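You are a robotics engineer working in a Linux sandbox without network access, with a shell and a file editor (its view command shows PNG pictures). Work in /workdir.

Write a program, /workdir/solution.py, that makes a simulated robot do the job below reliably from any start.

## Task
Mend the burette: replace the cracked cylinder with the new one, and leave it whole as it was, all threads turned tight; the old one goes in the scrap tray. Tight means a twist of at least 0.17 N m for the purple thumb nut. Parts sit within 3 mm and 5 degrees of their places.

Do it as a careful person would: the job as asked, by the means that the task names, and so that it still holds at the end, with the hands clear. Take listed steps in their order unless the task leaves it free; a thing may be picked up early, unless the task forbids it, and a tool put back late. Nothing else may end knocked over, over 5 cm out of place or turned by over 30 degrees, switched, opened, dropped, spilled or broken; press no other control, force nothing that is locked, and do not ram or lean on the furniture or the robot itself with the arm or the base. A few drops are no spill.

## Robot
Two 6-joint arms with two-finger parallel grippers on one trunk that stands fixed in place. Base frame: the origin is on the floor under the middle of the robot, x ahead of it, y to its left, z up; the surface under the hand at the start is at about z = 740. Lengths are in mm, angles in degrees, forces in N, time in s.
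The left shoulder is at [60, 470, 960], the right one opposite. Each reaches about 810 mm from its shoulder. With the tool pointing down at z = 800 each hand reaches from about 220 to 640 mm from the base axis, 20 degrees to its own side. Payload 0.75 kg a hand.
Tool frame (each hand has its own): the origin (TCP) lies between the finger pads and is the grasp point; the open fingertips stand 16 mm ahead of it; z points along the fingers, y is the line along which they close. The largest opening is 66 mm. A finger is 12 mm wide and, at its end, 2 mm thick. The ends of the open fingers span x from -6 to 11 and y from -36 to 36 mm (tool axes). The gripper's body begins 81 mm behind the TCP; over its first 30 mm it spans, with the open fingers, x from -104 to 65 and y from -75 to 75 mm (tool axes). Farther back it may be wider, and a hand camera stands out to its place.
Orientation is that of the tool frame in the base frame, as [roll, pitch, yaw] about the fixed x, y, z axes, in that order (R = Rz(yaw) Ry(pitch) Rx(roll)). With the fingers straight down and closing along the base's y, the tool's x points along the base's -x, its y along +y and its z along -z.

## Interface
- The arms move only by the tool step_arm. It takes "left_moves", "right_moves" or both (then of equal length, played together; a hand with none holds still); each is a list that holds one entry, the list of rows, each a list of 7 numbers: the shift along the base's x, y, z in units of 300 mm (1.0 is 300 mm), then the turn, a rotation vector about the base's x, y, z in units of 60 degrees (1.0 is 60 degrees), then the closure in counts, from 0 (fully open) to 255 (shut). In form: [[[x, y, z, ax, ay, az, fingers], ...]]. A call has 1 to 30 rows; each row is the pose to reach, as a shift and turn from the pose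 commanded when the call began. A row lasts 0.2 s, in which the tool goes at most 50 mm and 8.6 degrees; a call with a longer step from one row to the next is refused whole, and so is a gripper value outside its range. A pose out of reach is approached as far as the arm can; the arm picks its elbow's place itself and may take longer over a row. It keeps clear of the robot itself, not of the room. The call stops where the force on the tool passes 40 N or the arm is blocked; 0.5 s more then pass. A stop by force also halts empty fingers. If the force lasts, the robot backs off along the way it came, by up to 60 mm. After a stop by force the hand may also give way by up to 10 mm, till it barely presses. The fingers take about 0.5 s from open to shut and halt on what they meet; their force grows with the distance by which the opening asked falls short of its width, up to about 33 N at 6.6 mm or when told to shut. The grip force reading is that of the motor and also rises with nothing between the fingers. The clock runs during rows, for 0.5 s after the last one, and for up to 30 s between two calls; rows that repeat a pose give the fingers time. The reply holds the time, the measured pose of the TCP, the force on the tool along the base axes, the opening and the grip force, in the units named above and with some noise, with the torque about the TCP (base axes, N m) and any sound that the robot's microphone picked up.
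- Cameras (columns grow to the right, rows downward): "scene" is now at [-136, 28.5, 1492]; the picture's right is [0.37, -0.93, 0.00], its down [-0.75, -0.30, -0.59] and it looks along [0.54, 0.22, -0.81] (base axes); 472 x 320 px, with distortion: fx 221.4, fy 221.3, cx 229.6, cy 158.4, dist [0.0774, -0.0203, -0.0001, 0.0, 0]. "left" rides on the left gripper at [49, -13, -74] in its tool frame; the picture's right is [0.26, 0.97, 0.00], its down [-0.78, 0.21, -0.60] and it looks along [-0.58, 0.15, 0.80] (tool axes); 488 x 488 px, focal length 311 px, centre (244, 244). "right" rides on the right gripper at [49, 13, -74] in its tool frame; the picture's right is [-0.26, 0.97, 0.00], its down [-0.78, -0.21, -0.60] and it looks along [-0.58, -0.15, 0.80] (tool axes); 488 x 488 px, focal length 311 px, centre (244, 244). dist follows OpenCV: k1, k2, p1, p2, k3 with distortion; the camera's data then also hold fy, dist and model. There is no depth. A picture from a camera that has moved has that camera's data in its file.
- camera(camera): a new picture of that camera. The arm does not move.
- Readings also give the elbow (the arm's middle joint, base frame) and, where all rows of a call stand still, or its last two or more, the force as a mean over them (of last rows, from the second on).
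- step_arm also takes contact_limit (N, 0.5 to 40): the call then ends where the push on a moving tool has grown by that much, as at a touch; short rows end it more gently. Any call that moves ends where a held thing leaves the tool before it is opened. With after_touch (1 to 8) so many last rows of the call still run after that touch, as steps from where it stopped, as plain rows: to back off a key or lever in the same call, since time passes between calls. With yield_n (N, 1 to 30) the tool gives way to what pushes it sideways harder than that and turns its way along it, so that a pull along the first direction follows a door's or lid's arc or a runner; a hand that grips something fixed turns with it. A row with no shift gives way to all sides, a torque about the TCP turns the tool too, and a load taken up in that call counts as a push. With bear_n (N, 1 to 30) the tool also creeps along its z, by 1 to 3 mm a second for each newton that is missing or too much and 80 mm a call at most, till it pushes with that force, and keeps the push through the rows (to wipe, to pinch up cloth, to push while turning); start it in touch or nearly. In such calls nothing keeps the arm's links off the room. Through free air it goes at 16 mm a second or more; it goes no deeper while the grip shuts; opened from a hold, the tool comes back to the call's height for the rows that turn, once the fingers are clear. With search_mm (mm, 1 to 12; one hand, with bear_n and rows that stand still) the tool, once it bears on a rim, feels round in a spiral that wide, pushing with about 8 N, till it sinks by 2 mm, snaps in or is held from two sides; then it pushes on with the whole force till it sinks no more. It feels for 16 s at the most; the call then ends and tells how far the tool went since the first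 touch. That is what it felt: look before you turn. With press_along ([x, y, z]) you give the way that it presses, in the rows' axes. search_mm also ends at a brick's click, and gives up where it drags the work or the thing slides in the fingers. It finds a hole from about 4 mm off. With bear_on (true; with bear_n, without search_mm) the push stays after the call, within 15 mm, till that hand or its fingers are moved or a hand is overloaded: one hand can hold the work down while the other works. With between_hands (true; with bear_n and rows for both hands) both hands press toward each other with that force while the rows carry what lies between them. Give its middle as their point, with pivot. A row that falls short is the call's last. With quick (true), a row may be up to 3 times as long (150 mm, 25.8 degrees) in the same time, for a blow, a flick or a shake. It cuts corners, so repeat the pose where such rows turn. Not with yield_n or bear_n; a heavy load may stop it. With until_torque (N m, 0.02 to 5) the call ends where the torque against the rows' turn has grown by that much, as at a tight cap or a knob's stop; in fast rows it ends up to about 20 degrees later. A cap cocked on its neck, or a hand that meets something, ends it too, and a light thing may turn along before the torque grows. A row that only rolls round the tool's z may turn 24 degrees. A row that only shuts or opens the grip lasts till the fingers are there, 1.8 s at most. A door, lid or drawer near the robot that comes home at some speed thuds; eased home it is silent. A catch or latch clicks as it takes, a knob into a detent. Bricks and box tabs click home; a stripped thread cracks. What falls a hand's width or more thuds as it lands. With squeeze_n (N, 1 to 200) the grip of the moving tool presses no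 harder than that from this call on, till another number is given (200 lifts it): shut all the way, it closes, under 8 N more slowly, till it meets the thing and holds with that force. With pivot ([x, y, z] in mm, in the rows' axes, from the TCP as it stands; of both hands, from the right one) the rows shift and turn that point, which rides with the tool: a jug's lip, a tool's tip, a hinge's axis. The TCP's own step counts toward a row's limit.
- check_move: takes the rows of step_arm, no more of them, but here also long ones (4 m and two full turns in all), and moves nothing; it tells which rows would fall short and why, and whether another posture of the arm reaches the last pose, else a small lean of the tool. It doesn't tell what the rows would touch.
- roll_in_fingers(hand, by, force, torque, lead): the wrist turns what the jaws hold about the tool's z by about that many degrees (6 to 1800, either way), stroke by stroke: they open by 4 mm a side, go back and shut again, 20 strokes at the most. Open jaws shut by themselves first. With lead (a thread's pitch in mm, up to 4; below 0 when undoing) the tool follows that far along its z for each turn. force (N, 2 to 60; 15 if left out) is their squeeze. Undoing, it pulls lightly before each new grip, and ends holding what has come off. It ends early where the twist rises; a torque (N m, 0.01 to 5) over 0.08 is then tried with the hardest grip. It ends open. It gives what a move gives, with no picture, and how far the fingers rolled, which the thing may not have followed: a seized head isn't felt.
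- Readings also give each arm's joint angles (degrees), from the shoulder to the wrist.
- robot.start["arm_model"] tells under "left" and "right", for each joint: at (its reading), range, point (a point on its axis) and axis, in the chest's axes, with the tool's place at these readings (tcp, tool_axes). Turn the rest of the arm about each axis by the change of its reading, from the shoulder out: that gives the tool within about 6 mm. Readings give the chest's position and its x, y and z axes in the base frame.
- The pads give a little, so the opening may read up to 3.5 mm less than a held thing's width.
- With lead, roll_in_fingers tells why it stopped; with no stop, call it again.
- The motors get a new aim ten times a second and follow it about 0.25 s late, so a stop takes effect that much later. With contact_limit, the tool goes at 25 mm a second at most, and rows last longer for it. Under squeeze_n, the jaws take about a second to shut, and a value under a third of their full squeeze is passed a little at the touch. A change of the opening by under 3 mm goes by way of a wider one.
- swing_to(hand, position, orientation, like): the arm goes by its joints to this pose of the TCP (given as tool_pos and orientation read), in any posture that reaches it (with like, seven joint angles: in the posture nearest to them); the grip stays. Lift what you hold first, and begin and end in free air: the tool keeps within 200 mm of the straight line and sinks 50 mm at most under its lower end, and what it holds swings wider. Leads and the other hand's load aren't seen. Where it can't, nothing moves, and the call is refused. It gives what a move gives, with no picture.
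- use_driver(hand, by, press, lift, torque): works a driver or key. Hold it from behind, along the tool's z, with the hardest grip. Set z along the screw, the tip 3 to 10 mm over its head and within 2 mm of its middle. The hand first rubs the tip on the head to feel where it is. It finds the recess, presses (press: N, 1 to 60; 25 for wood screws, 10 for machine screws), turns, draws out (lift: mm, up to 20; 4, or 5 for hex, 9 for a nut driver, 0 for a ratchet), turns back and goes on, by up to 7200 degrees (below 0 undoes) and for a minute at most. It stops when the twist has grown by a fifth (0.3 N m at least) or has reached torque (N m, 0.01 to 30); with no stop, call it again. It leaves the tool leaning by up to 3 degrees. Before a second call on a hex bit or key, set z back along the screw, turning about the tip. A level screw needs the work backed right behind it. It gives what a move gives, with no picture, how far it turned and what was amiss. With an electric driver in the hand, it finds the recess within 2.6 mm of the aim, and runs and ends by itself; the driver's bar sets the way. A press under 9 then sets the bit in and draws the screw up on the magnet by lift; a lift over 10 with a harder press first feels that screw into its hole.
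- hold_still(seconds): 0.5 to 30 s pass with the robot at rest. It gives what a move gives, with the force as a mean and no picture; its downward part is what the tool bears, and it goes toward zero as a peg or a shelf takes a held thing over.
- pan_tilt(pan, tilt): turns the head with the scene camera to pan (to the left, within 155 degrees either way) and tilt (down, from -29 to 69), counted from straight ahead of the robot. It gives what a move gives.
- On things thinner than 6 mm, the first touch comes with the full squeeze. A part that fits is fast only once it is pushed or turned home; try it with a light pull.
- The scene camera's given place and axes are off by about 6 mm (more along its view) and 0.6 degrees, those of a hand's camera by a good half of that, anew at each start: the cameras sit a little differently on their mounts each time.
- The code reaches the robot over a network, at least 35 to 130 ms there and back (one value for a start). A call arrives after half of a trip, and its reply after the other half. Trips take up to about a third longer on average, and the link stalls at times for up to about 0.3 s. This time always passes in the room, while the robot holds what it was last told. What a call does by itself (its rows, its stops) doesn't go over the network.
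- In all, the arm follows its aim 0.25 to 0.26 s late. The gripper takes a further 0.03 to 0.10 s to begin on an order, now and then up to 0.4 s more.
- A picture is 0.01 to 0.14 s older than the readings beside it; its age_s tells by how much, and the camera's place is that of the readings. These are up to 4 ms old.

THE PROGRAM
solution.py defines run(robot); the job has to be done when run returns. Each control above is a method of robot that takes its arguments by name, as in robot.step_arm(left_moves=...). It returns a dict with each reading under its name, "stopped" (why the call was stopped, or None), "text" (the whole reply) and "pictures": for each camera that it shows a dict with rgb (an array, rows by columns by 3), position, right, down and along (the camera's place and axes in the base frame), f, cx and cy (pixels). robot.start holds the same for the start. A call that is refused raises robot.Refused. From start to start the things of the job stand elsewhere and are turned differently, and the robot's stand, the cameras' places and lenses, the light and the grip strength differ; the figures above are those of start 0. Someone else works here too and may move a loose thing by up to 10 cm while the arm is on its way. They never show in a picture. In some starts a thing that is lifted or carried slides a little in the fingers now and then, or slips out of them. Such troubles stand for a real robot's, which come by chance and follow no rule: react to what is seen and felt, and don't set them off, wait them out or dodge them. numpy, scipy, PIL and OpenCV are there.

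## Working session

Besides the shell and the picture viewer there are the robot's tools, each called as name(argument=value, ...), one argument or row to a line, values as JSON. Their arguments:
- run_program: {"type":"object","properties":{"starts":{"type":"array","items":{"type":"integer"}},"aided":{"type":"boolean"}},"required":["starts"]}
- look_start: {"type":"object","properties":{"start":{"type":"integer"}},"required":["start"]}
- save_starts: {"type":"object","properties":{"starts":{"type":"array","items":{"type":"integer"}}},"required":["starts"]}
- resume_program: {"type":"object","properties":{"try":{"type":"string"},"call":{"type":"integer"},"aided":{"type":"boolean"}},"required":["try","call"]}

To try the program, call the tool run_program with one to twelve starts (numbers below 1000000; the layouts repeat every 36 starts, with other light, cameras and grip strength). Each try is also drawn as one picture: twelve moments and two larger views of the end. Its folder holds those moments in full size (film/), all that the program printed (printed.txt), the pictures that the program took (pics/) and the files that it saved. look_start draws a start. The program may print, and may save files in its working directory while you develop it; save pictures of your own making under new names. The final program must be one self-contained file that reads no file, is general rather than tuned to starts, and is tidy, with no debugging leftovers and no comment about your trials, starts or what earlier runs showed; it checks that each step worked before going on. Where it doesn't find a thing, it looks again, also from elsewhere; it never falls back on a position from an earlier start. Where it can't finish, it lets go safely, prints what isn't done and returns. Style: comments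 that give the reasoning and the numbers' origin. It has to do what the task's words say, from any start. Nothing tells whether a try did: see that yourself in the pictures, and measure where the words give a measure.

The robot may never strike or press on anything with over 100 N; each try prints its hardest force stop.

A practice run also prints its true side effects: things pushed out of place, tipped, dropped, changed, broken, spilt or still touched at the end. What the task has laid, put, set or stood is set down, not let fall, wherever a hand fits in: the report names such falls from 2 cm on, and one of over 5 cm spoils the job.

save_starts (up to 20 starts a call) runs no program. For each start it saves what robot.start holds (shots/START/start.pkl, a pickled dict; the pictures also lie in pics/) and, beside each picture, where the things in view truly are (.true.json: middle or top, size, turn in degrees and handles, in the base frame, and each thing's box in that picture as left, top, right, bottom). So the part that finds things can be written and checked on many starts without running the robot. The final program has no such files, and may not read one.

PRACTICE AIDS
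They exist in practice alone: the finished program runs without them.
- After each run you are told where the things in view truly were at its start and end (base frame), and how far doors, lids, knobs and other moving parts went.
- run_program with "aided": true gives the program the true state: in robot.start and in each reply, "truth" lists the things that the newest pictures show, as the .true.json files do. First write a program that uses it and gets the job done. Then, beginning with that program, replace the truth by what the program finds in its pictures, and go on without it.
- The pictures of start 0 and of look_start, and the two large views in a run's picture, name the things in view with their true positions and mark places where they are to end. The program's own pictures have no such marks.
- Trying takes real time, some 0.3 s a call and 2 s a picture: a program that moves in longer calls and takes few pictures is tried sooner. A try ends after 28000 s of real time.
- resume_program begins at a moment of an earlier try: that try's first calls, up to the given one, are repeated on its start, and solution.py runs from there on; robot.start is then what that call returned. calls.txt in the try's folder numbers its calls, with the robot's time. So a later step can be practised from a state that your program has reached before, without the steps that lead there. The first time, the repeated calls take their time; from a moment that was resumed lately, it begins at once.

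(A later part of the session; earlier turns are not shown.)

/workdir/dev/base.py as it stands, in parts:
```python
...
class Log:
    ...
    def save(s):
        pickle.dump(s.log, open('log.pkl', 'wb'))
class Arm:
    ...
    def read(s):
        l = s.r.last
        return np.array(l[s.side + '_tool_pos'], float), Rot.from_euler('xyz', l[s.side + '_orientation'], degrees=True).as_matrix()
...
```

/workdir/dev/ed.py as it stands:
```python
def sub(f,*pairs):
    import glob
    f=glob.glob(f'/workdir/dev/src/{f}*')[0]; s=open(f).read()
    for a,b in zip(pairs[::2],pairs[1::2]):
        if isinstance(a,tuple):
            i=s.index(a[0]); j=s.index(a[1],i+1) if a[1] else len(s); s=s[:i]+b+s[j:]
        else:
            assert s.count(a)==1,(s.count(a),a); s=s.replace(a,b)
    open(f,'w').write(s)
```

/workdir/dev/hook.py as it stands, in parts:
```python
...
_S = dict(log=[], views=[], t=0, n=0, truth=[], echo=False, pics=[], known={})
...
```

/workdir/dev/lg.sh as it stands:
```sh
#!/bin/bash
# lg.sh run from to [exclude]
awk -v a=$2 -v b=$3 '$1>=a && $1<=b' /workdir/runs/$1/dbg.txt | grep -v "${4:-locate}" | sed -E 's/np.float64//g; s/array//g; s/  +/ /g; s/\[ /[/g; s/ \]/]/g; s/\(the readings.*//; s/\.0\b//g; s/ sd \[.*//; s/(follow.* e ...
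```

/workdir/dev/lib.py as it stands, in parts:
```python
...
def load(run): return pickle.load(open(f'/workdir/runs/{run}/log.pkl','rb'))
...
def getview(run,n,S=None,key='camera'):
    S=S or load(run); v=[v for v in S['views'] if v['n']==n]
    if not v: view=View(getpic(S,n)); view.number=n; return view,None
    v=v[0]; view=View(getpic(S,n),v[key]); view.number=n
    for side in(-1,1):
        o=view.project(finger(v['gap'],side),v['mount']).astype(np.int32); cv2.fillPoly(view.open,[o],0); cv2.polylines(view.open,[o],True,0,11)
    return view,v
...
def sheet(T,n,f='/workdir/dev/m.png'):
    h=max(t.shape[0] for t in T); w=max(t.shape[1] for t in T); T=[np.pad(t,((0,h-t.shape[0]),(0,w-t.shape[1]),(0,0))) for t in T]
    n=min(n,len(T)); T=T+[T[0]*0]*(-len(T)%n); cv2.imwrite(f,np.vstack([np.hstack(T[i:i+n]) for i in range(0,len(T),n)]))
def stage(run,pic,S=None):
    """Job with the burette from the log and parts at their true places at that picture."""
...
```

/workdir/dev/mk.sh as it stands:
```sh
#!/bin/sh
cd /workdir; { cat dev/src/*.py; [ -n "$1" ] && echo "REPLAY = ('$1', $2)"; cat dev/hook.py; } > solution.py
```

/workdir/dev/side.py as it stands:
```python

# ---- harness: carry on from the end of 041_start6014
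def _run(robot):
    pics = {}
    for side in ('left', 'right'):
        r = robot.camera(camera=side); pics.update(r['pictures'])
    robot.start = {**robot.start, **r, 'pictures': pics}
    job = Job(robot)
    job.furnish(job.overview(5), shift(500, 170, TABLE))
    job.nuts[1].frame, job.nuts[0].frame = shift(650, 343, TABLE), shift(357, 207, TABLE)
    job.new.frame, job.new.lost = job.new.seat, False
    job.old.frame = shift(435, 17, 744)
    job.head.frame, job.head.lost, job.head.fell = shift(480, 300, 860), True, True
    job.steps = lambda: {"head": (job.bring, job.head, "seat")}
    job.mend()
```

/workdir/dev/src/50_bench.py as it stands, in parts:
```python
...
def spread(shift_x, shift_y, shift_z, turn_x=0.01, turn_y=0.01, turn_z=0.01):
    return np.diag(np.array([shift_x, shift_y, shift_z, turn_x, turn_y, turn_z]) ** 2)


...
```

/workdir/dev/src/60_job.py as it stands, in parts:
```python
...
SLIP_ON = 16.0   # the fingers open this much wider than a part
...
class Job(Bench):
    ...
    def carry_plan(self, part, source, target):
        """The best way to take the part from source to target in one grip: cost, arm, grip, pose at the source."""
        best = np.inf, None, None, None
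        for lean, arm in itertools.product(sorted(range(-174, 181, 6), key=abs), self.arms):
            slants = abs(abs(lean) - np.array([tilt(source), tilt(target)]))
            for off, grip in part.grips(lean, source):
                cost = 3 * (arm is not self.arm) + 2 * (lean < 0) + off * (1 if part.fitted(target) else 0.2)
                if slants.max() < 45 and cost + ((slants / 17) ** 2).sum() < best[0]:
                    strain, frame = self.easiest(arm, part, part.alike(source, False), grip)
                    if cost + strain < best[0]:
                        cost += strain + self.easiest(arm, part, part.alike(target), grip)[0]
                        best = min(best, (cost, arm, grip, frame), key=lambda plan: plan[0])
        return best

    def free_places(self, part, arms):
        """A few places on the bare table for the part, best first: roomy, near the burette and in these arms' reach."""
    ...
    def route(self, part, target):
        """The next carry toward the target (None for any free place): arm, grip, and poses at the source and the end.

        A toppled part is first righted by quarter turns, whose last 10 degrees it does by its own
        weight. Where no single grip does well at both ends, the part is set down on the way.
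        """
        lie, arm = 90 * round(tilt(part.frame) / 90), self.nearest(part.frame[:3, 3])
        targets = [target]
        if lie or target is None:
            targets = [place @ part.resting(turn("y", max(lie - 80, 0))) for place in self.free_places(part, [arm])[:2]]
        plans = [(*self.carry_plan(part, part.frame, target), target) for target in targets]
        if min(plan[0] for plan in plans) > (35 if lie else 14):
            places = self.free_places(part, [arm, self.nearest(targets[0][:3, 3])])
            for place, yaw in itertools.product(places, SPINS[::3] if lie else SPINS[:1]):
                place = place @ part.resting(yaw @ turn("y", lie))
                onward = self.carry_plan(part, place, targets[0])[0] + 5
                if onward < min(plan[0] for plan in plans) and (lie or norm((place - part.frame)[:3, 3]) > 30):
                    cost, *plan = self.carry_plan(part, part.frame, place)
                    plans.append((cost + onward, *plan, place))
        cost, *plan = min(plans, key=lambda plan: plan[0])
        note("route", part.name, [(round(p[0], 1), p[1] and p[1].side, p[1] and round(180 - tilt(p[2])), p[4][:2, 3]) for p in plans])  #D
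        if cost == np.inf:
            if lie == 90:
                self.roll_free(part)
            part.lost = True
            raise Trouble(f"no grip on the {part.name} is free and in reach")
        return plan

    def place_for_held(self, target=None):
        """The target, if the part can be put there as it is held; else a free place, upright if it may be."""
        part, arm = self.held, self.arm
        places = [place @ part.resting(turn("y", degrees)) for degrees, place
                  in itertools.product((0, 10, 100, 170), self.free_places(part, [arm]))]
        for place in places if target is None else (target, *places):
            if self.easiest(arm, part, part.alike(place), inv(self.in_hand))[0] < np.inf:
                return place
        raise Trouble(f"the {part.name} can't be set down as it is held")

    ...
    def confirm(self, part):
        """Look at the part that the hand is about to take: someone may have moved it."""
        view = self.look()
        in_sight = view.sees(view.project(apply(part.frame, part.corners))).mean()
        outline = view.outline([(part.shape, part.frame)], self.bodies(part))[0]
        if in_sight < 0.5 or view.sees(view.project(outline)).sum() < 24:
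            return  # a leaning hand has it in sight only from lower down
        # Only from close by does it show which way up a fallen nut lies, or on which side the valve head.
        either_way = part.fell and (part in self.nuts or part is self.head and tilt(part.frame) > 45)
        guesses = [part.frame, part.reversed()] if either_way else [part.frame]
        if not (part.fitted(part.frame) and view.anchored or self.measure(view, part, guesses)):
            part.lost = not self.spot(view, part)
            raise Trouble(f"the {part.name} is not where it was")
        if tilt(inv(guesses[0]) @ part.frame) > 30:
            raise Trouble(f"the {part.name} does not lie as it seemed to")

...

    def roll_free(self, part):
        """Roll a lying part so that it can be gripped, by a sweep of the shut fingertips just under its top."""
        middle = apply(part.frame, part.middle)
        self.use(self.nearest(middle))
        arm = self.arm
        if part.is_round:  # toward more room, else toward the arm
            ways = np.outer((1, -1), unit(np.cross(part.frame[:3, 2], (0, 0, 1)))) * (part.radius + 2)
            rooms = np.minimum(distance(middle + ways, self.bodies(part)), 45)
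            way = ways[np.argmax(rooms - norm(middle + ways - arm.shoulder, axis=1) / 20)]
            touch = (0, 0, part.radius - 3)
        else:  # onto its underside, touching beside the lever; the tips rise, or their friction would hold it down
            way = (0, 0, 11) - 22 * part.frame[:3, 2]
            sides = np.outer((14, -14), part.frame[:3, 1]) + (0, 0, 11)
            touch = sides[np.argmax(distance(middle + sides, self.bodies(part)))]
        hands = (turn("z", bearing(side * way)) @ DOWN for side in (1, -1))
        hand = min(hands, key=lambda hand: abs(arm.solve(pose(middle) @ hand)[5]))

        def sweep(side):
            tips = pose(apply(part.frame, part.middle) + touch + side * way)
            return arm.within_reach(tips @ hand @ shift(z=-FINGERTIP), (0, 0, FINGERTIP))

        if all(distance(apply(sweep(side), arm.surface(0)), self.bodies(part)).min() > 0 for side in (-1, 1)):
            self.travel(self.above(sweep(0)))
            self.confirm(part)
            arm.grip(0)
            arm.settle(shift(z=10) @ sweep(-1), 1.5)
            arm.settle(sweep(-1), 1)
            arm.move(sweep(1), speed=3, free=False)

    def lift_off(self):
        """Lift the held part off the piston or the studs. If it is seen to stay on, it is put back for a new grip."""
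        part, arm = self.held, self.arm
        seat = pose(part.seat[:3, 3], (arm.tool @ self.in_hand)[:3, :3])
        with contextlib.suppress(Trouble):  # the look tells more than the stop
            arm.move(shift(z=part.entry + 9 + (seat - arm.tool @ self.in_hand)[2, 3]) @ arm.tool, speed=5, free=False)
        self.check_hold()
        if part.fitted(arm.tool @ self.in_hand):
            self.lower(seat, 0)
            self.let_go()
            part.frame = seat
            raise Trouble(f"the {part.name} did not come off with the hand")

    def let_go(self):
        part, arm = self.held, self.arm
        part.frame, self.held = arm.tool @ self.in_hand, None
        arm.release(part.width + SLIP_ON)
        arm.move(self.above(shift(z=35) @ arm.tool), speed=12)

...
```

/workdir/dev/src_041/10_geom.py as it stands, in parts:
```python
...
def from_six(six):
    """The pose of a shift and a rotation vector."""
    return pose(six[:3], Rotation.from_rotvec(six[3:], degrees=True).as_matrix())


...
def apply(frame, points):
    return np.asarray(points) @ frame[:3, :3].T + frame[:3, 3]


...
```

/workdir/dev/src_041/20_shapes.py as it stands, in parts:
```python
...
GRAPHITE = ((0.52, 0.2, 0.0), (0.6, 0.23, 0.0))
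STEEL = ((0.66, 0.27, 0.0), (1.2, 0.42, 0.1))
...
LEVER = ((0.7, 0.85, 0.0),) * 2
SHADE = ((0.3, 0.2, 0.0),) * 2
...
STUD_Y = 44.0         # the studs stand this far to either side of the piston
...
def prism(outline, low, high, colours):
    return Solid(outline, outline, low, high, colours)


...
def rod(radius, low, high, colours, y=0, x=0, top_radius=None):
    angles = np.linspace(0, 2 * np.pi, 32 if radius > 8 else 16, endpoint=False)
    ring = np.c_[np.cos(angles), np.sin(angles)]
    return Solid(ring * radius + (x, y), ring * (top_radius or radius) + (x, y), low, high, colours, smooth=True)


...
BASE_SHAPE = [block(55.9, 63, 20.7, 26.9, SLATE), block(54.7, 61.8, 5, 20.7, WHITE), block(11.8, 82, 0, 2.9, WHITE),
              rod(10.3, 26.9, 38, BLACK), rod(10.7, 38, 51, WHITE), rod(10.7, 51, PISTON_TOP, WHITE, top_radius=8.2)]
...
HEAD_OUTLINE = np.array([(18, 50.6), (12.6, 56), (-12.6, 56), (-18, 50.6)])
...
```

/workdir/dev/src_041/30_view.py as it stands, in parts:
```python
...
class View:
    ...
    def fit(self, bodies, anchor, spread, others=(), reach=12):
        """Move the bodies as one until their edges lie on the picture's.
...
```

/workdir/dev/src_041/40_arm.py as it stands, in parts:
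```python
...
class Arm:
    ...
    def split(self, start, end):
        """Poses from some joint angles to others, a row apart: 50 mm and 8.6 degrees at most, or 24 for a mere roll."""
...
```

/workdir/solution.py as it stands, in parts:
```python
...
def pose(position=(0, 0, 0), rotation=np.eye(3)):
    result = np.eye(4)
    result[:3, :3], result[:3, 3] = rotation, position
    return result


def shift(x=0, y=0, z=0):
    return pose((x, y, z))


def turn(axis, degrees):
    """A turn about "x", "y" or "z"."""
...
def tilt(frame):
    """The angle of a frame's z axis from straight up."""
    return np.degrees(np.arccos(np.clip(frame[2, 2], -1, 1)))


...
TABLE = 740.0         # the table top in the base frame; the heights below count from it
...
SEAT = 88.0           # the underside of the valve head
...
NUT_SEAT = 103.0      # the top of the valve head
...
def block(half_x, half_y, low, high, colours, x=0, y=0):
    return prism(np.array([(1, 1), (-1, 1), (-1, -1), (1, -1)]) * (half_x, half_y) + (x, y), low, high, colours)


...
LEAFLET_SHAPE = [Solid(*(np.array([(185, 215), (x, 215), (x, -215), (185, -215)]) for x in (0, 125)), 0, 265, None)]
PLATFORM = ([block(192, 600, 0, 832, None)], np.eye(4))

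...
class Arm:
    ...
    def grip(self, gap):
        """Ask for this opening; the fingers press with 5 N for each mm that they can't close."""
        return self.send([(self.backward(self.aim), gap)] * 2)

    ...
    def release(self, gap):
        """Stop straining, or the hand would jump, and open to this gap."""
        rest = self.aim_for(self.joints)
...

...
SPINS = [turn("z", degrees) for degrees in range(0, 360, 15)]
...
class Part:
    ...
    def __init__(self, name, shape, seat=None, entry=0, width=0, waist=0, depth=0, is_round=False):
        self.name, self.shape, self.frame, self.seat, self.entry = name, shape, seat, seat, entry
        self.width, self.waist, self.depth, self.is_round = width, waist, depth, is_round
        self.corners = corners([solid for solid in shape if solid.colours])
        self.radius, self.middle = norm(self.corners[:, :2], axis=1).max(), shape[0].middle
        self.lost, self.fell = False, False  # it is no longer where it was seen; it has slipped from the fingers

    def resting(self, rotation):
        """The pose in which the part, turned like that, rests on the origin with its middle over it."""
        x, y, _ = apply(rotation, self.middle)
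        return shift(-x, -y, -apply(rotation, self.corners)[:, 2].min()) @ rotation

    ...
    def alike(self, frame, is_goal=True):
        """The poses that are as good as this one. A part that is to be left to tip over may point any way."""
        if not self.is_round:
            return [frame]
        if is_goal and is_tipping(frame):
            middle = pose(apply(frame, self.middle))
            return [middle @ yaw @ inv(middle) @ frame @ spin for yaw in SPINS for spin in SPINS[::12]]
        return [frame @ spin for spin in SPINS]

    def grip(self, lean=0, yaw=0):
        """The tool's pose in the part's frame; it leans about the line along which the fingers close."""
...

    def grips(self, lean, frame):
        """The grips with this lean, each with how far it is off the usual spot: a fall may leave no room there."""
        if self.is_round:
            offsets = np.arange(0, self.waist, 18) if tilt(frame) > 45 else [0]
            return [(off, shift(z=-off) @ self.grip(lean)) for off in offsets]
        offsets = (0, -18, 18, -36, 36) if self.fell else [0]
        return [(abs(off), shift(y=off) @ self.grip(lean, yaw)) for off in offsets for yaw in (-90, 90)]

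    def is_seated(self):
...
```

```bash
cd /workdir; python3 - <<'E'
exec(open('dev/ed.py').read())
old=open('dev/src_041/60_job.py').read()
roll=old[old.index('    def roll_free(self, part):'):old.index('    def lift_off(self):')]
sub('60', ('    def roll_free(self, part):','    def lift_off(self):'), roll,
'''        either_way = part.fell and (part in self.nuts or part is self.head and tilt(part.frame) > 45)
''','''        either_way = part.is_on_edge() or (part.fell and part in self.nuts)
''',
'''        best = np.inf, None, None, None
''','''        best = np.inf, None, None, None
        tilts = np.array([0, 0] if part.is_on_edge() else [tilt(source), tilt(target)])  # a lean can make up for these
''',
'slants = abs(abs(lean) - np.array([tilt(source), tilt(target)]))','slants = abs(abs(lean) - tilts)',
'''        A toppled part is first righted by quarter turns, whose last 10 degrees it does by its own
        weight. Where no single grip does well at both ends, the part is set down on the way.
''','''        A toppled part is first righted by quarter turns, which it finishes by its own weight. Where
        no single grip does well at both ends, the part is set down on the way.
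''',
'''            targets = [place @ part.resting(turn("y", max(lie - 80, 0))) for place in self.free_places(part, [arm])[:2]]
''','''            rest = part.resting(turn("y", max(lie - 90 + part.tips, 0)))
            targets = [place @ rest for place in self.free_places(part, [arm])[:2]]
''',
'itertools.product((0, 10, 100, 170), self.free_places','itertools.product((0, part.tips, 100, 170), self.free_places',
'''        part.frame, self.held = arm.tool @ self.in_hand, None
        arm.release(part.width + SLIP_ON)
''','''        part.frame, self.held = arm.tool @ self.in_hand, None
        arm.release(part.full_width + SLIP_ON)
''')
sub('50',
'''        self.width, self.waist, self.depth, self.is_round = width, waist, depth, is_round
''','''        self.full_width, self.waist, self.depth, self.is_round = width, waist, depth, is_round
        # Let go at this tilt it rights itself: a cylinder balances at 26 degrees, the valve head at 66.
        self.tips = 10 if is_round else 55
''',
'''    def resting(self, rotation):
''','''    def is_on_edge(self):
        """Whether it is the valve head, and has come to stand on a long side."""
        return not self.is_round and tilt(self.frame) > 45

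    @property
    def width(self):
        return NUT_SEAT - SEAT if self.is_on_edge() else self.full_width

    def resting(self, rotation):
''',
'''        if not self.is_round:
            return [frame]
        if is_goal''','''        if is_goal''',
'        return [frame @ spin for spin in SPINS]\n','        return [frame @ spin for spin in SPINS] if self.is_round else [frame]\n',
'''        offsets = (0, -18, 18, -36, 36) if self.fell else [0]
        return [(abs(off), shift(y=off) @ self.grip(lean, yaw)) for off in offsets for yaw in (-90, 90)]
''','''        if self.is_on_edge():  # it is pinched across its thickness, beside the valve's lever
            offsets, upright = (-22, 22, -36, 36), pose(self.middle) @ turn("y", 90 * np.sign(frame[2, 0]))
        else:
            offsets, upright = (0, -18, 18, -36, 36) if self.fell else [0], np.eye(4)
        return [(abs(off), shift(y=off) @ upright @ self.grip(lean, yaw)) for off in offsets for yaw in (-90, 90)]
''')
E
dev/mk.sh; cat dev/side.py >> solution.py; python3 -c "import solution"
```

```text
(no output)
```

resume_program(
  try="042_start6014",
  call=328,
  aided=true,
)

```text
start 6014: the program ran to its end; ended at 1466 s after 80 calls; force stops 0; side effects: none; picture: runs/047_start6014/film.png
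truly, at the start (base frame, mm): new cylinder middle [469.0, -81.0, 770.0], turned -156.0 degrees; valve head middle [500.0, 170.0, 841.0], turned -90.0 degrees; purple thumb nut middle [500.0, 214.0, 850.0], turned -90.0 degrees; purple thumb nut middle [500.0, 126.0, 850.0], turned -90.0 degrees; cracked cylinder middle [500.0, 170.0, 798.0], turned -90.0 degrees; scrap top [434.0, 20.0, 744.0], turned 158.0 degrees; scrap tray middle [434.0, 20.0, 754.0], turned 158.0 degrees; burette leaflet middle [752.0, 132.0, 873.0], turned -92.0 degrees
truly, at the end (base frame, mm): new cylinder middle [500.0, 171.0, 798.0], turned -91.0 degrees; valve head middle [467.0, 265.0, 758.0], turned 17.0 degrees; purple thumb nut middle [650.0, 343.0, 747.0], turned -143.0 degrees; purple thumb nut middle [357.0, 207.0, 747.0], turned 134.0 degrees; cracked cylinder middle [435.0, 17.0, 774.0], turned -66.0 degrees; scrap top [434.0, 20.0, 744.0], turned 159.0 degrees; folded purple works t-shirt middle [507.0, 655.0, 769.0], turned -89.0 degrees; folded purple works t-shirt middle [502.0, 657.0, 749.0], turned -91.0 degrees
Trying again: the valve head is not where it was.
Trying again: the valve head is not where it was.
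Trying again: the valve head is not where it was.
Giving up: the valve head is not where it was.
Not done: head.
```

```bash
cd /workdir; dev/lg.sh 047_start6014 10 90 'locate\|follow\|search\|share 0.[0-3]' 170 | head -40; python3 - <<'E'
from PIL import Image, ImageDraw
import glob
fs=sorted(glob.glob('runs/047_start6014/pics/*.png'))
print(len(fs))
pick=fs[9:19]
W=Image.new('RGB',(5*300,2*300))
for k,f in enumerate(pick):
    im=Image.open(f).resize((300,300)); ImageDraw.Draw(im).text((2,2),f[-12:-4],fill=(255,255,0))
    W.paste(im,(k%5*300,k//5*300))
W.save('/tmp/m.png')
E
```

```text
16 964s measure valve head pic 9 [0.8 1.2 -1.6 0. 0. 1.9] share 0.7 62 [-33.3 96.4 16.3 56.6 76.4 -56.6] [([467, 265, 758], 17, 90)]
16 964s measure valve head pic 9 [1. 1.3 -1.5 0. 0. 1.9] share 0.7 77 [-28.8 82.1 16.4 -81.5 60.4 81.5] [([467, 265, 758], 17, 90)]
16 964s measure valve head pic 9 [8.7 1.2 -1.4 0. 0. 1.9] share 0.6 59 [-33.4 96.4 16.5 56.6 76.4 -56.6] [([467, 265, 758], 17, 90)]
16 964s route valve head [((17.6), 'left', 90, ([488.86, 390.])), ((17), 'left', 90, ([398.86, 375.]))]
19 983s measure valve head pic 10 [0.9 0.5 0.0 0. 0. 0.6] share 0.4 29 [-27.7 82.7 16.5 -82.0 60.0 82.0] [([467, 265, 758], 17, 90)]
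19 983s measure valve head pic 10 [0.3 3.0 -0.0 0. 0. -2.0] share 0.4 22 [-32.5 99.5 16.3 80.1 -61.5 80.1] [([467, 265, 758], 17, 90)]
19 983s measure valve head pic 10 [0.9 0.5 0.0 0. 0. 0.6] share 0.4 29 [-27.7 82.7 16.5 -82.0 60.0 82.0] [([467, 265, 758], 17, 90)]
19 983s TROUBLE the valve head is not where it was
23 998s measure valve head pic 11 [-6.6 1.3 -1.8 0. 0. 1.8] share 0.6 57 [-32.8 96.5 16.1 56.7 76.4 -56.7] [([467, 265, 758], 17, 90)]
23 998s measure valve head pic 11 [1.2 1.4 -1.5 0. 0. 1.8] share 0.7 74 [-28.5 82.3 16.4 -81.5 60.4 81.5] [([467, 265, 758], 17, 90)]
23 998s measure valve head pic 11 [13.0 5.3 -1.5 0. 0. 1.8] share 0.6 56 [-33.1 96.5 16.4 56.7 76.4 -56.7] [([467, 265, 758], 17, 90)]
23 998s route valve head [((17.5), 'left', 90, ([488.86, 390.])), ((17), 'left', 90, ([398.86, 375.]))]
26 1018s measure valve head pic 12 [0.7 0.3 -0.5 0. -0. 0.7] share 0.5 31 [-27.6 82.7 15.9 -82.0 60.0 82.0] [([467, 265, 758], 17, 90)]
26 1018s measure valve head pic 12 [0.3 2.8 -0.0 0. 0. -1.7] share 0.4 25 [-32.3 99.5 16.4 80.2 -61.4 80.2] [([467, 265, 758], 17, 90)]
26 1018s measure valve head pic 12 [0.7 0.3 -0.5 0. -0. 0.7] share 0.5 31 [-27.6 82.7 15.9 -82.0 60.0 82.0] [([467, 265, 758], 17, 90)]
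26 1018s TROUBLE the valve head is not where it was
30 1033s measure valve head pic 13 [-6.8 1.4 -1.6 0. 0. 1.9] share 0.6 57 [-33. 96.5 16.3 56.6 76.4 -56.6] [([467, 265, 758], 17, 90)]
30 1033s measure valve head pic 13 [1.1 1.4 -1.5 0. 0. 1.9] share 0.7 73 [-28.6 82.2 16.5 -81.5 60.4 81.5] [([467, 265, 758], 17, 90)]
30 1033s measure valve head pic 13 [12.8 5.4 -1.4 0. 0. 1.9] share 0.6 57 [-33.3 96.5 16.5 56.6 76.4 -56.6] [([467, 265, 758], 17, 90)]
30 1033s measure valve head pic 13 [12.9 5.4 -1.2 0. 0. 1.9] share 0.7 73 [-28.8 82.3 16.7 -81.5 60.4 81.5] [([467, 265, 758], 17, 90)]
32 1049s measure valve head pic 14 [-2.7 -1.6 -2.5 -0. 0. 1.7] share 0.6 61 [-28.5 83.1 15.4 -81.4 60.5 81.4] [([467, 265, 758], 17, 90)]
32 1049s measure valve head pic 14 [-2.6 -1.7 -2.0 -0. 0. 1.7] share 0.5 54 [-32.8 97.4 15.9 56.8 76.3 -56.8] [([467, 265, 758], 17, 90)]
32 1049s measure valve head pic 14 [5.1 2.1 -2.0 -0. 0. 1.7] share 0.6 61 [-28.6 82.9 15.9 -81.4 60.5 81.4] [([467, 265, 758], 17, 90)]
32 1049s measure valve head pic 14 [5.1 2.1 -2.2 -0. 0. 1.7] share 0.5 54 [-32.9 97.3 15.8 56.8 76.3 -56.8] [([467, 265, 758], 17, 90)]
32 1049s measure valve head pic 14 [-4.4 -1.2 0.1 1.4 0.8 1.6] share 0.4 49 [-28.6 86.9 0.1 0.7 1.6 -73.3] [([467, 265, 758], 17, 90)]
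34 1062s measure valve head pic 15 [0.5 5.0 -1.6 0. -0. 2.] share 0.6 88 [-29.2 81.8 16.3 -81.6 60.3 81.6] [([467, 265, 758], 17, 90)]
34 1062s measure valve head pic 15 [0.5 1.0 -1.7 0. -0. 1.9] share 0.5 55 [-33.6 96.2 16.2 56.6 76.4 -56.6] [([467, 265, 758], 17, 90)]
34 1062s measure valve head pic 15 [1.8 4.3 -0.7 4.4 6.0 -0.5] share 0.4 53 [-26.9 80.9 -0.6 -0.1 8.1 -75.4] [([467, 265, 758], 17, 90)]
38 1114s measure valve head pic 17 [3.5 -1.0 0.2 -0. -0. 0.0] share 0.5 40 [16.0 -353.0 18.2 -0.0 90. 0.0] [([467, 265, 758], 17, 90)]
38 1114s measure valve head pic 17 [-0.3 -1.1 0.0 0. 0. 0.0] share 0.4 36 [31.2 -353.1 18.0 127.2 0.0 -127.2] [([467, 265, 758], 17, 90)]
38 1114s measure valve head pic 17 [7.5 6.9 0.2 -0. -0. 0.0] share 0.6 41 [16.0 -353.0 18.2 -0.0 90. 0.0] [([467, 265, 758], 17, 90)]
44 1168s measure valve head pic 20 [4.5 1.9 -2.5 -0. 0. 1.9] share 0.5 79 [-29.2 82.7 15.5 -81.5 60.4 81.5] [([467, 265, 758], 17, 90)]
44 1168s measure valve head pic 20 [0.6 1.9 -2.5 -0. 0. 1.9] share 0.6 81 [-29.2 82.7 15.4 -81.5 60.4 81.5] [([467, 265, 758], 17, 90)]
44 1168s measure valve head pic 20 [4.5 1.9 -2.6 0. 0. 1.8] share 0.4 64 [-33.6 97.0 15.3 56.6 76.4 -56.6] [([467, 265, 758], 17, 90)]
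44 1168s measure valve head pic 20 [0.4 1.9 -2.5 0. 0. 1.8] share 0.4 63 [-33.6 97.0 15.4 56.6 76.4 -56.6] [([467, 265, 758], 17, 90)]
46 1179s measure valve head pic 21 [-0.0 1.4 -0.2 -0. 0. 1.7] share 0.7 56 [-29.8 82.2 17.7 -81.4 60.5 81.4] [([467, 265, 758], 17, 90)]
46 1179s measure valve head pic 21 [3.7 1.5 -0.0 -0. -0. 1.7] share 0.6 38 [-34.4 96.7 17.9 56.7 76.4 -56.7] [([467, 265, 758], 17, 90)]
46 1179s measure valve head pic 21 [0.0 14.0 -0.1 -0. -0. 6.1] share 0.4 34 [-35.1 90.5 17.9 -73.8 66.2 73.8] [([467, 265, 758], 17, 90)]
46 1179s measure valve head pic 21 [-0.4 3.8 -0.4 2.6 1.6 0.9] share 0.4 43 [-28.6 80.1 -0.4 1.2 3.1 -74.0] [([467, 265, 758], 17, 90)]
46 1179s measure valve head pic 21 [11.6 5.4 -0.1 -0. -0. 1.7] share 0.6 40 [-34.5 96.6 17.8 56.7 76.4 -56.7] [([467, 265, 758], 17, 90)]
35
```

View /tmp/m.png

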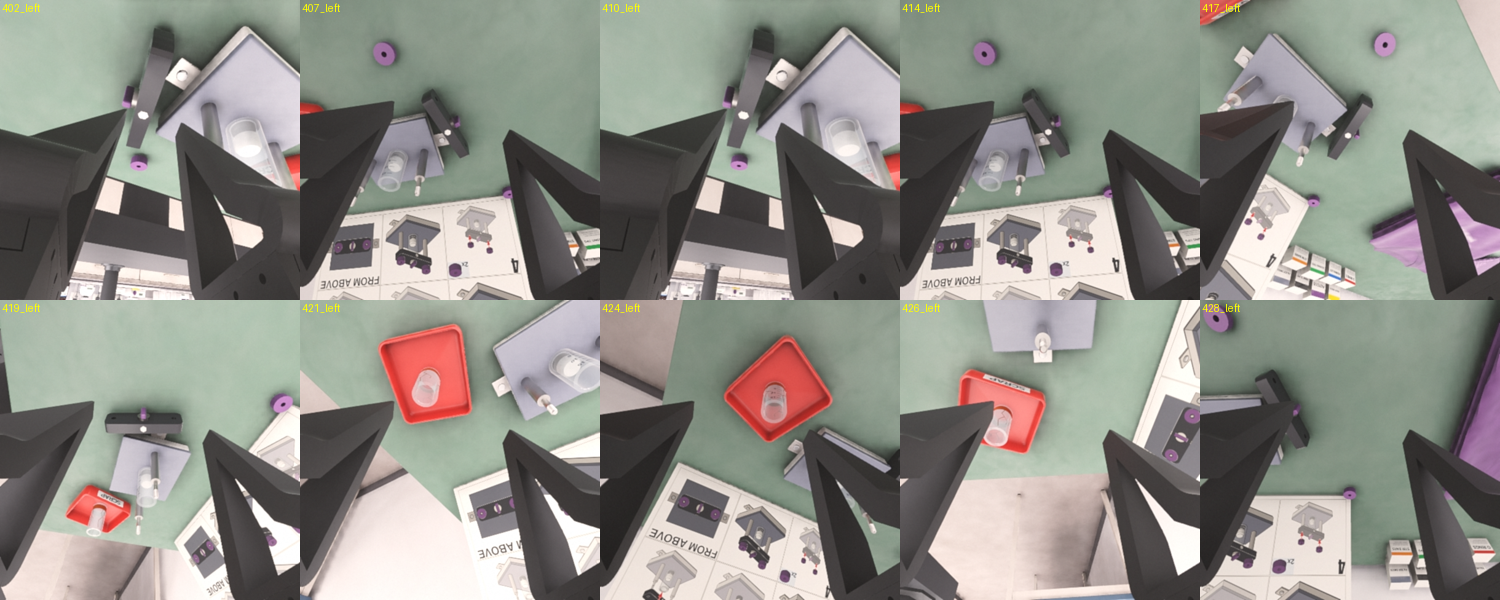

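```bash
cd /workdir; cat dev/show.py; cat dev/zoom.py; cat dev/lib.py | head -40
```

```text
# show.py run cols scale n n n ...
import sys; exec(open('/workdir/dev/lib.py').read())
r,cols,sc,*ns=sys.argv[1:]; S=load(r); T=[]
for n in ns:
    view,v=getview(r,int(n),S); T.append(render(view,v and v['drawn'],float(sc)))
sheet(T,int(cols))
# zoom.py run cols scale half x,y,z n n n : crops about a world point
import sys; exec(open('/workdir/dev/lib.py').read())
r,cols,sc,h,*ns=sys.argv[1:]; S=load(r); T=[]; sc=float(sc); h=int(h)
for n in ns:
    if ',' in n: p=np.array([float(x) for x in n.split(',')]); continue
    over=n.endswith('o'); view,v=getview(r,int(n.strip('o')),S); u=view.project(p) if len(p)==3 else p
    im=render(view,v and v['drawn'] if over else None,sc); T.append(cv2.getRectSubPix(im,(int(2*h*sc),)*2,tuple(np.round(u*sc)+.5)))
sheet(T,int(cols))
import glob,re,json
for _f in sorted(glob.glob('/workdir/dev/src/*.py')): exec(compile(open(_f).read(),_f,'exec'))
if 'run' not in globals(): run=None
exec(open('/workdir/dev/hook.py').read()); _S['echo']=True
def shot(s): return pickle.load(open(f'/workdir/shots/{s}/start.pkl','rb'))
def true_things(s): return {t['name']:t for c in('scene','left','right') for t in json.load(open(f'/workdir/shots/{s%36}/pics/000_{c}.true.json'))['things']}
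def load(run): return pickle.load(open(f'/workdir/runs/{run}/log.pkl','rb'))
def picfile(run,n): return sorted(f for f in glob.glob(f'/workdir/runs/{run}/pics/*.png') if '/000_' not in f)[n-1]
def picture(f):
    p=json.load(open(f[:-3]+'json')); p['rgb']=cv2.imread(f)[...,::-1].copy(); return p
def getpic(S,n):
    p=[p for _,_,o in S['log'] for p in o['pictures'].values()][n-1]; return {**p,'rgb':cv2.imdecode(S['pics'][n-1],1)}
def getview(run,n,S=None,key='camera'):
    S=S or load(run); v=[v for v in S['views'] if v['n']==n]
    if not v: view=View(getpic(S,n)); view.number=n; return view,None
    v=v[0]; view=View(getpic(S,n),v[key]); view.number=n
    for side in(-1,1):
        o=view.project(finger(v['gap'],side),v['mount']).astype(np.int32); cv2.fillPoly(view.open,[o],0); cv2.polylines(view.open,[o],True,0,11)
    return view,v
def render(view,drawn=None,sc=1,mask=True):
    im=cv2.resize(view.rgb[...,::-1],None,fx=sc,fy=sc,interpolation=cv2.INTER_CUBIC)
    for px,ok in (drawn or getattr(view,'drawn',None) or []):
        for u,k in zip(px,ok): cv2.circle(im,tuple(int(x) for x in np.round(np.clip((u+.5)*sc-.5,-9,9999))),0,(0,255,255) if k else (0,0,255),-1)
    cv2.putText(im,str(getattr(view,'number','')),(3,14),0,.5,(0,255,255))
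    return im
def sheet(T,n,f='/workdir/dev/m.png'):
    h=max(t.shape[0] for t in T); w=max(t.shape[1] for t in T); T=[np.pad(t,((0,h-t.shape[0]),(0,w-t.shape[1]),(0,0))) for t in T]
    n=min(n,len(T)); T=T+[T[0]*0]*(-len(T)%n); cv2.imwrite(f,np.vstack([np.hstack(T[i:i+n]) for i in range(0,len(T),n)]))
def stage(run,pic,S=None):
    """Job with the burette from the log and parts at their true places at that picture."""
    S=S or load(run); e=_S['echo']; _S['echo']=False; _S['mute']=True; job=Job(Logged(None,(run,0))); ov=getview('',1,S)[0]; job.overview=lambda pan:ov
    for a in job.arms: a.move=lambda *a,**k:None
    job.survey(); view,v=getview('',pic,S); job.arm=job.arms[v['side']=='right']
    for m in re.finditer(r'measure (.*?) pic (\d+) \[.*?\] share (\S+) (\d+) \[(.*?)\]',open(f'/workdir/runs/{run}/dbg.txt').read()):
        if int(m[2])<pic and float(m[3])>.7 and int(m[4])>19: next(p for p in job.parts if p.name==m[1]).frame=job.burette@from_six(np.array(m[5].split(),float))
    _S['echo']=e; return job,view
```

```bash
cd /workdir; cat > /tmp/a.py <<'E'
exec(open('/workdir/dev/lib.py').read())
S=load('047_start6014'); T=[]
for n in (10,14):
    view,v=getview('',n,S)
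    d=v['drawn']; print(len(d),[(len(p),int(o.sum())) for p,o in d])
    k=1 if n==10 else int(np.argmax([o.sum() if i else 0 for i,(p,o) in enumerate(d)]))
    sc=3.5; im=cv2.resize(view.rgb[...,::-1],None,fx=sc,fy=sc,interpolation=cv2.INTER_CUBIC)
    for u,ok in zip(*d[k]): cv2.circle(im,tuple(int(x) for x in (u+.5)*sc),2,(0,255,255) if ok else (0,0,255),-1)
    c=d[k][0].mean(0)*sc; T.append(cv2.getRectSubPix(im,(600,800),tuple(c)))
sheet(T,2)
E
python3 /tmp/a.py
```

```text
4 [(382, 250), (60, 29), (52, 22), (60, 29)]
11 [(309, 242), (211, 7), (147, 11), (146, 12), (158, 12), (93, 61), (101, 54), (93, 61), (101, 54), (119, 49), (84, 21)]
```

View /workdir/dev/m.png

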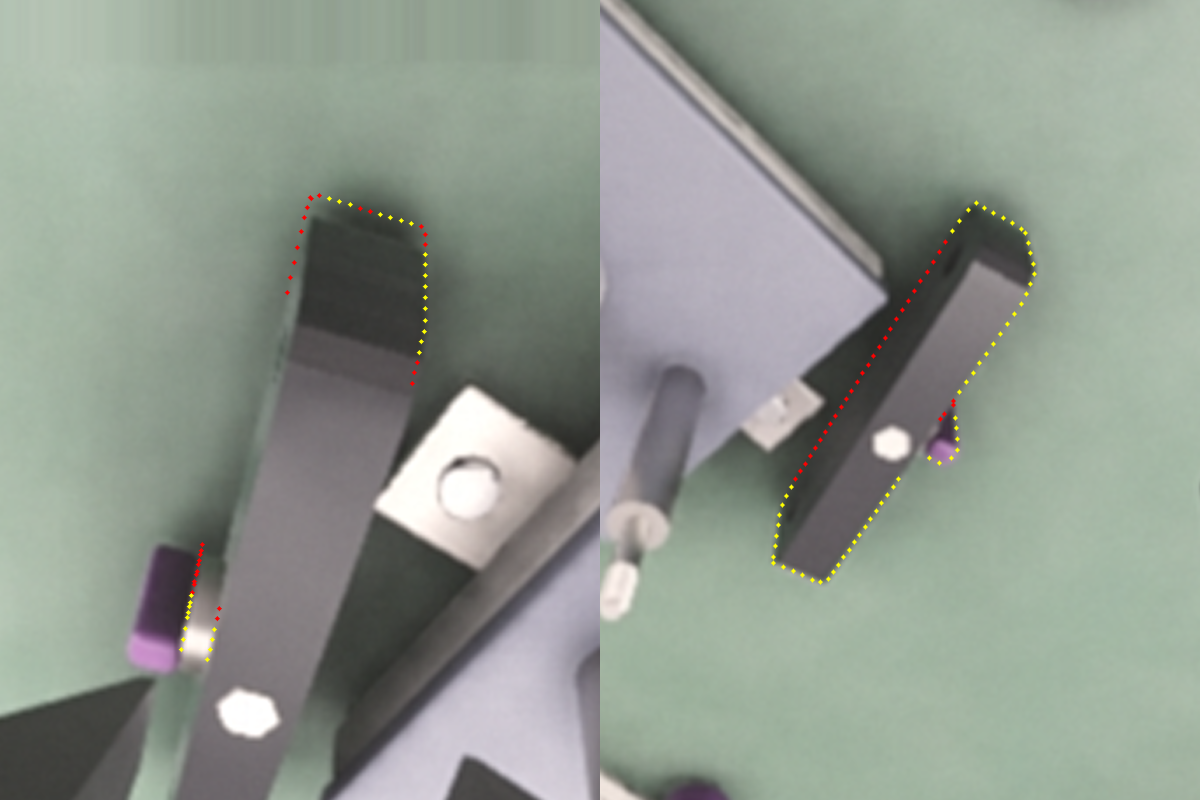

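```bash
cd /workdir; python3 - <<'E'
exec(open('dev/ed.py').read())
sub('20','block(192, 600, 0, 832, None)','block(192, 600, TABLE, 832, None)')
E
dev/mk.sh; cat dev/side.py >> solution.py; python3 -c "import solution"
```

```text
(no output)
```

resume_program(
  try="042_start6014",
  call=328,
  aided=true,
)

```text
start 6014: the program ran to its end; ended at 1236 s after 58 calls; force stops 0; side effects: none; picture: runs/048_start6014/film.png
truly, at the start (base frame, mm): new cylinder middle [469.0, -81.0, 770.0], turned -156.0 degrees; valve head middle [500.0, 170.0, 841.0], turned -90.0 degrees; purple thumb nut middle [500.0, 214.0, 850.0], turned -90.0 degrees; purple thumb nut middle [500.0, 126.0, 850.0], turned -90.0 degrees; cracked cylinder middle [500.0, 170.0, 798.0], turned -90.0 degrees; scrap top [434.0, 20.0, 744.0], turned 158.0 degrees; scrap tray middle [434.0, 20.0, 754.0], turned 158.0 degrees; burette leaflet middle [752.0, 132.0, 873.0], turned -92.0 degrees
truly, at the end (base frame, mm): new cylinder middle [500.0, 171.0, 798.0], turned -91.0 degrees; valve head middle [467.0, 265.0, 758.0], turned 17.0 degrees; purple thumb nut middle [650.0, 343.0, 747.0], turned -143.0 degrees; purple thumb nut middle [357.0, 207.0, 747.0], turned 134.0 degrees; cracked cylinder middle [435.0, 17.0, 774.0], turned -66.0 degrees; scrap top [434.0, 20.0, 744.0], turned 159.0 degrees; folded purple works t-shirt middle [507.0, 655.0, 769.0], turned -89.0 degrees; folded purple works t-shirt middle [502.0, 657.0, 749.0], turned -91.0 degrees
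Trying again: the valve head is not where it was.
Trying again: the valve head is not where it was.
Trying again: the valve head is not where it was.
Giving up: the valve head is not where it was.
Not done: head.
```

```bash
cd /workdir; dev/lg.sh 048_start6014 10 34 'locate\|follow\|search\|share 0.[0-2]' 170 | head -24; cat > /tmp/a.py <<'E'
import sys
exec(open('/workdir/dev/lib.py').read())
S=load(sys.argv[1]); T=[]
for n in map(int,sys.argv[2:]):
    view,v=getview('',n,S)
    d=v['drawn']; print(len(d),[(len(p),int(o.sum())) for p,o in d])
    k=1
    sc=2.5; im=cv2.resize(view.rgb[...,::-1],None,fx=sc,fy=sc,interpolation=cv2.INTER_CUBIC)
    for u,ok in zip(*d[k]): cv2.circle(im,tuple(int(x) for x in (u+.5)*sc),2,(0,255,255) if ok else (0,0,255),-1)
    c=np.clip(d[k][0].mean(0),150,340)*sc; T.append(cv2.getRectSubPix(im,(600,800),tuple(c)))
sheet(T,3)
E
python3 /tmp/a.py 048_start6014 10 11
```

```text
16 963s measure valve head pic 9 [0.9 1.2 -1.6 0. 0. 1.8] share 0.7 79 [-28.8 82.1 16.3 -81.5 60.4 81.5] [([467, 265, 758], 17, 90)]
16 963s measure valve head pic 9 [1.1 1.3 -1.5 0. 0. 1.8] share 0.6 60 [-33.0 96.5 16.4 56.7 76.4 -56.7] [([467, 265, 758], 17, 90)]
16 963s route valve head [((17.6), 'left', 90, ([488.86, 390.])), ((17), 'left', 90, ([398.86, 375.]))]
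19 978s measure valve head pic 10 [1.2 1.2 2.3 -0. 0. 0.3] share 0.4 79 [-27.5 83.3 18.7 -81.7 60.2 81.7] [([467, 265, 758], 17, 90)]
19 978s measure valve head pic 10 [-1.5 -0.2 0.1 -0. -0. -0.1] share 0.3 58 [-34.7 96.2 16.5 81.4 -60.5 81.4] [([467, 265, 758], 17, 90)]
19 978s measure valve head pic 10 [1.2 1.2 2.3 -0. 0. 0.3] share 0.4 79 [-27.5 83.3 18.7 -81.7 60.2 81.7] [([467, 265, 758], 17, 90)]
19 978s measure valve head pic 10 [2.3 2.5 0.8 -0. 0. 2.2] share 0.4 79 [-27.4 83.4 18.8 -81.8 60.2 81.8] [([467, 265, 758], 17, 90)]
19 978s measure valve head pic 10 [-0.4 1.1 -1.3 -0. -0. 1.7] share 0.3 59 [-34.6 96.3 16.6 56.7 76.4 -56.7] [([467, 265, 758], 17, 90)]
19 978s measure valve head pic 10 [8.1 3.2 -4.0 -0. -0. 1.2] share 0.3 53 [-37.9 94.4 13.9 57.1 76.2 -57.1] [([467, 265, 758], 17, 90)]
19 978s measure valve head pic 10 [7.5 1.2 -1.1 -0. -0. 1.7] share 0.4 77 [-30.3 82.0 16.8 -81.4 60.5 81.4] [([467, 265, 758], 17, 90)]
19 978s measure valve head pic 10 [1.5 2.3 -0.4 -0.4 1.8 0.9] share 0.4 28 [-246.7 -45.7 -0.4 -0.4 1.8 0.9] [([467, 265, 758], 17, 90)]
19 978s TROUBLE the valve head is not where it was
23 993s measure valve head pic 11 [-6.6 1.5 -1.6 0. 0. 1.8] share 0.6 59 [-32.8 96.7 16.4 56.7 76.4 -56.7] [([467, 265, 758], 17, 90)]
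23 993s measure valve head pic 11 [-6.7 1.5 -1.3 0. 0. 1.8] share 0.6 74 [-28.6 82.4 16.6 -81.4 60.5 81.4] [([467, 265, 758], 17, 90)]
23 993s measure valve head pic 11 [12.9 5.5 -1.4 0. 0. 1.8] share 0.5 55 [-33.2 96.6 16.5 56.7 76.4 -56.7] [([467, 265, 758], 17, 90)]
23 993s measure valve head pic 11 [-1.7 2.4 -0.0 2.7 2.4 0.7] share 0.3 34 [-18.0 82.7 -0.0 0.7 3.9 -74.2] [([467, 265, 758], 17, 90)]
25 1004s measure valve head pic 12 [-2.7 -1.7 -2.2 -0. 0. 1.7] share 0.6 62 [-28.6 83.1 15.7 -81.4 60.5 81.4] [([467, 265, 758], 17, 90)]
25 1004s measure valve head pic 12 [-2.7 -1.7 -2.1 -0. 0. 1.7] share 0.5 53 [-32.9 97.4 15.8 56.8 76.3 -56.8] [([467, 265, 758], 17, 90)]
25 1004s measure valve head pic 12 [5.1 2.1 -2.1 -0. 0. 1.7] share 0.6 61 [-28.7 83.0 15.8 -81.4 60.5 81.4] [([467, 265, 758], 17, 90)]
25 1004s measure valve head pic 12 [5.1 2.0 -1.7 -0. 0. 1.7] share 0.5 52 [-33.0 97.2 16.2 56.7 76.4 -56.7] [([467, 265, 758], 17, 90)]
25 1004s measure valve head pic 12 [-4.4 -1.0 -0.1 1.7 0.5 1.6] share 0.4 48 [-28.5 87.1 -0.0 1.1 1.6 -73.3] [([467, 265, 758], 17, 90)]
27 1015s measure valve head pic 13 [-3.3 4.9 -1.6 0. -0. 1.8] share 0.6 87 [-29.1 81.7 16.3 -81.5 60.4 81.5] [([467, 265, 758], 17, 90)]
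27 1015s measure valve head pic 13 [0.7 1.0 -1.6 -0. -0. 1.8] share 0.5 56 [-33.4 96.1 16.3 56.7 76.4 -56.7] [([467, 265, 758], 17, 90)]
27 1015s measure valve head pic 13 [-0.4 2.2 -0.3 1.3 -4.4 4.1] share 0.3 48 [-31.8 78.4 -0.3 4.0 -2.8 -70.7] [([467, 265, 758], 17, 90)]
10 [(495, 277), (186, 79), (171, 58), (186, 79), (191, 79), (174, 59), (163, 53), (185, 77), (157, 15), (67, 28)]
11 [(230, 126), (84, 7), (150, 10), (83, 16), (95, 15), (95, 59), (107, 74), (91, 21), (94, 55), (100, 18), (110, 34)]
```

View /workdir/dev/m.png

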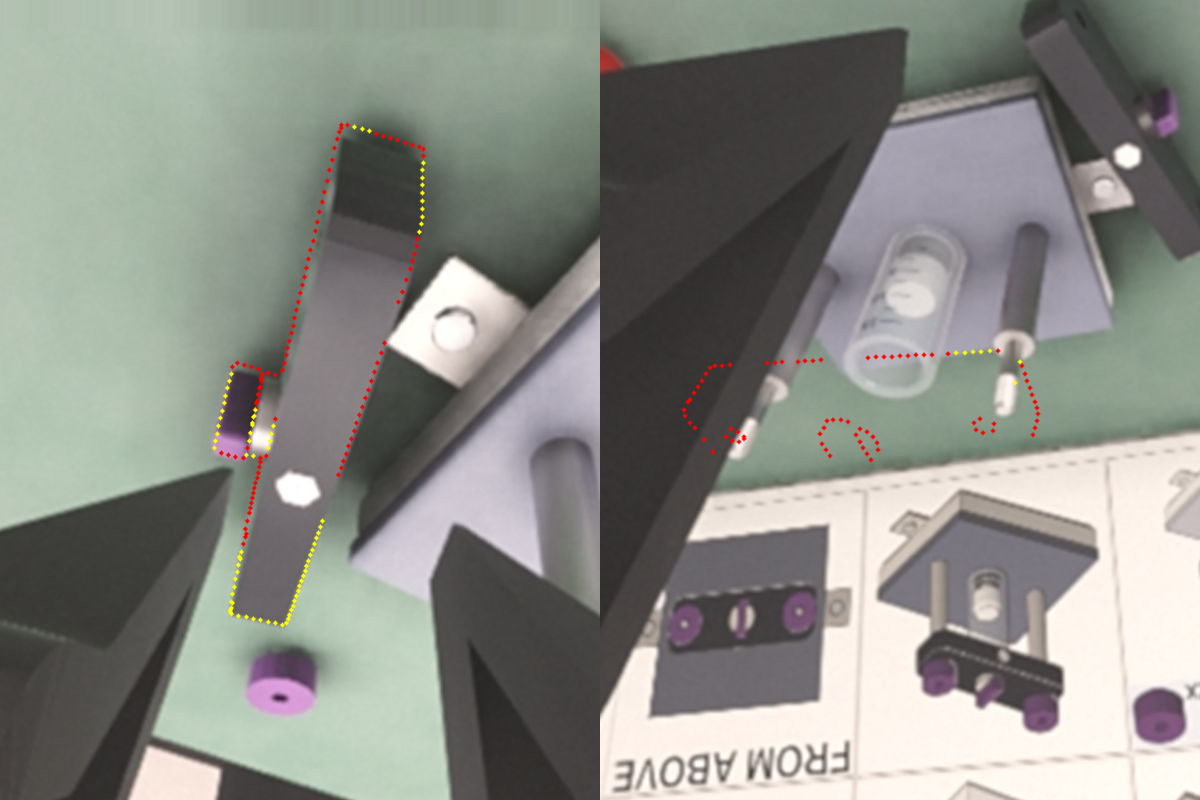

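```bash
cd /workdir; cat > /tmp/b.py <<'E'
exec(open('/workdir/dev/lib.py').read()); _S['echo']=False; _S['mute']=True
def shape(low,top):
    return [prism(np.vstack([HEAD_OUTLINE, -HEAD_OUTLINE]), low, top, GRAPHITE),
              rod(9.1, top, 19.4, (GRAPHITE[1], STEEL[1])), block(11.5, 3.2, 19.4, 26.2, LEVER),
              block(21, 5, 2, 13, None), *(rod(3.5, top-1, top+.01, SHADE, y) for y in (-STUD_Y, STUD_Y))]
V=[(0,15),(0,14.5),(0,14),(0,13.5),(.5,15),(1,15),(.5,14.5)]
def test(run,bur,cond):
    S=load(run); seen=set(); R=[]
    for m in re.finditer(r'measure valve head pic (\d+) \[.*?\] share (\S+) (\d+) \[(.*?)\]',open(f'/workdir/runs/{run}/dbg.txt').read()):
        n=int(m[1]); 
        if n in seen or int(m[3])<75: continue
        if bur is None: bur=stage(run,n,S)[0].burette
        f=bur@from_six(np.array(m[4].split(),float))
        if not cond(f): continue
        seen.add(n); view,_=getview('',n,S); r=[]
        for v in V:
            six,_,sh,c=view.fit([(shape(*v),f)],pose(apply(f,(0,0,7.5))),spread(6,6,2,.01,.01,6),[(BASE_SHAPE,bur)],10); r.append([sh,*six[:3]])
        R.append(r)
    R=np.array(R); print(run,len(R),R[:,:,0].mean(0),'dz',R[:,:,3].mean(0), 'dxy', norm(R[:,:,1:3],axis=2).mean(0))
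for r in ('042','043','044','045','048'): test(r+'_start6014',shift(500,170,740),lambda f:tilt(f)>80)
for r in sorted(glob.glob('/workdir/runs/032*'))[:6]: test(r.split('/')[-1],None,lambda f:tilt(f)<10)
E
python3 /tmp/b.py
```

```text
042_start6014 8 [0.82 0.78 0.68 0.51 0.77 0.72 0.72] dz [-0.36  0.81  1.67  1.37  0.91  2.15  1.74] dxy [0.2  0.49 0.92 0.89 0.47 1.   0.79]
043_start6014 2 [0.96 0.89 0.79 0.67 0.89 0.81 0.83] dz [-0.21  1.68  3.44  4.6   1.79  3.73  3.72] dxy [0.13 0.4  0.96 1.31 0.93 1.91 1.44]
044_start6014 3 [0.78 0.73 0.69 0.56 0.74 0.7  0.71] dz [-0.6   0.49  1.67  2.28  0.65  1.94  1.8 ] dxy [0.23 0.42 0.97 1.38 0.52 1.18 0.89]
045_start6014 4 [0.75 0.75 0.68 0.54 0.73 0.66 0.66] dz [-0.57 -0.06  0.08 -0.1   0.14  0.21  0.07] dxy [0.28 0.36 0.88 1.38 0.03 0.07 0.41]
048_start6014 7 [0.63 0.61 0.56 0.49 0.62 0.57 0.58] dz [-0.52 -0.15  0.13  0.11  0.07  0.28  0.29] dxy [0.31 0.38 0.91 1.37 0.38 0.68 0.87]
032_start4010 5 [0.83 0.84 0.83 0.8  0.83 0.83 0.84] dz [0.01 0.39 0.81 1.29 0.01 0.01 0.39] dxy [0.   0.08 0.13 0.16 0.   0.   0.08]
032_start5005 5 [0.76 0.75 0.73 0.7  0.76 0.76 0.75] dz [ 0.    0.6   1.22  1.82  0.   -0.    0.6 ] dxy [0.01 0.35 0.66 0.96 0.01 0.01 0.35]
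032_start5011 5 [0.82 0.81 0.81 0.78 0.82 0.82 0.81] dz [0.01 0.48 0.97 1.47 0.01 0.01 0.48] dxy [0.01 0.12 0.17 0.23 0.01 0.01 0.12]
032_start5012 5 [0.84 0.84 0.83 0.79 0.84 0.84 0.84] dz [0.01 0.4  0.86 1.36 0.01 0.01 0.4 ] dxy [0.01 0.05 0.08 0.12 0.   0.01 0.05]
032_start5013 5 [0.93 0.94 0.92 0.89 0.93 0.94 0.94] dz [-0.    0.47  0.95  1.44 -0.   -0.    0.47] dxy [0.01 0.08 0.13 0.2  0.02 0.01 0.08]
032_start5014 5 [0.89 0.9  0.9  0.86 0.89 0.89 0.9 ] dz [0.   0.41 0.89 1.39 0.   0.   0.41] dxy [0.01 0.07 0.12 0.17 0.01 0.01 0.07]
```

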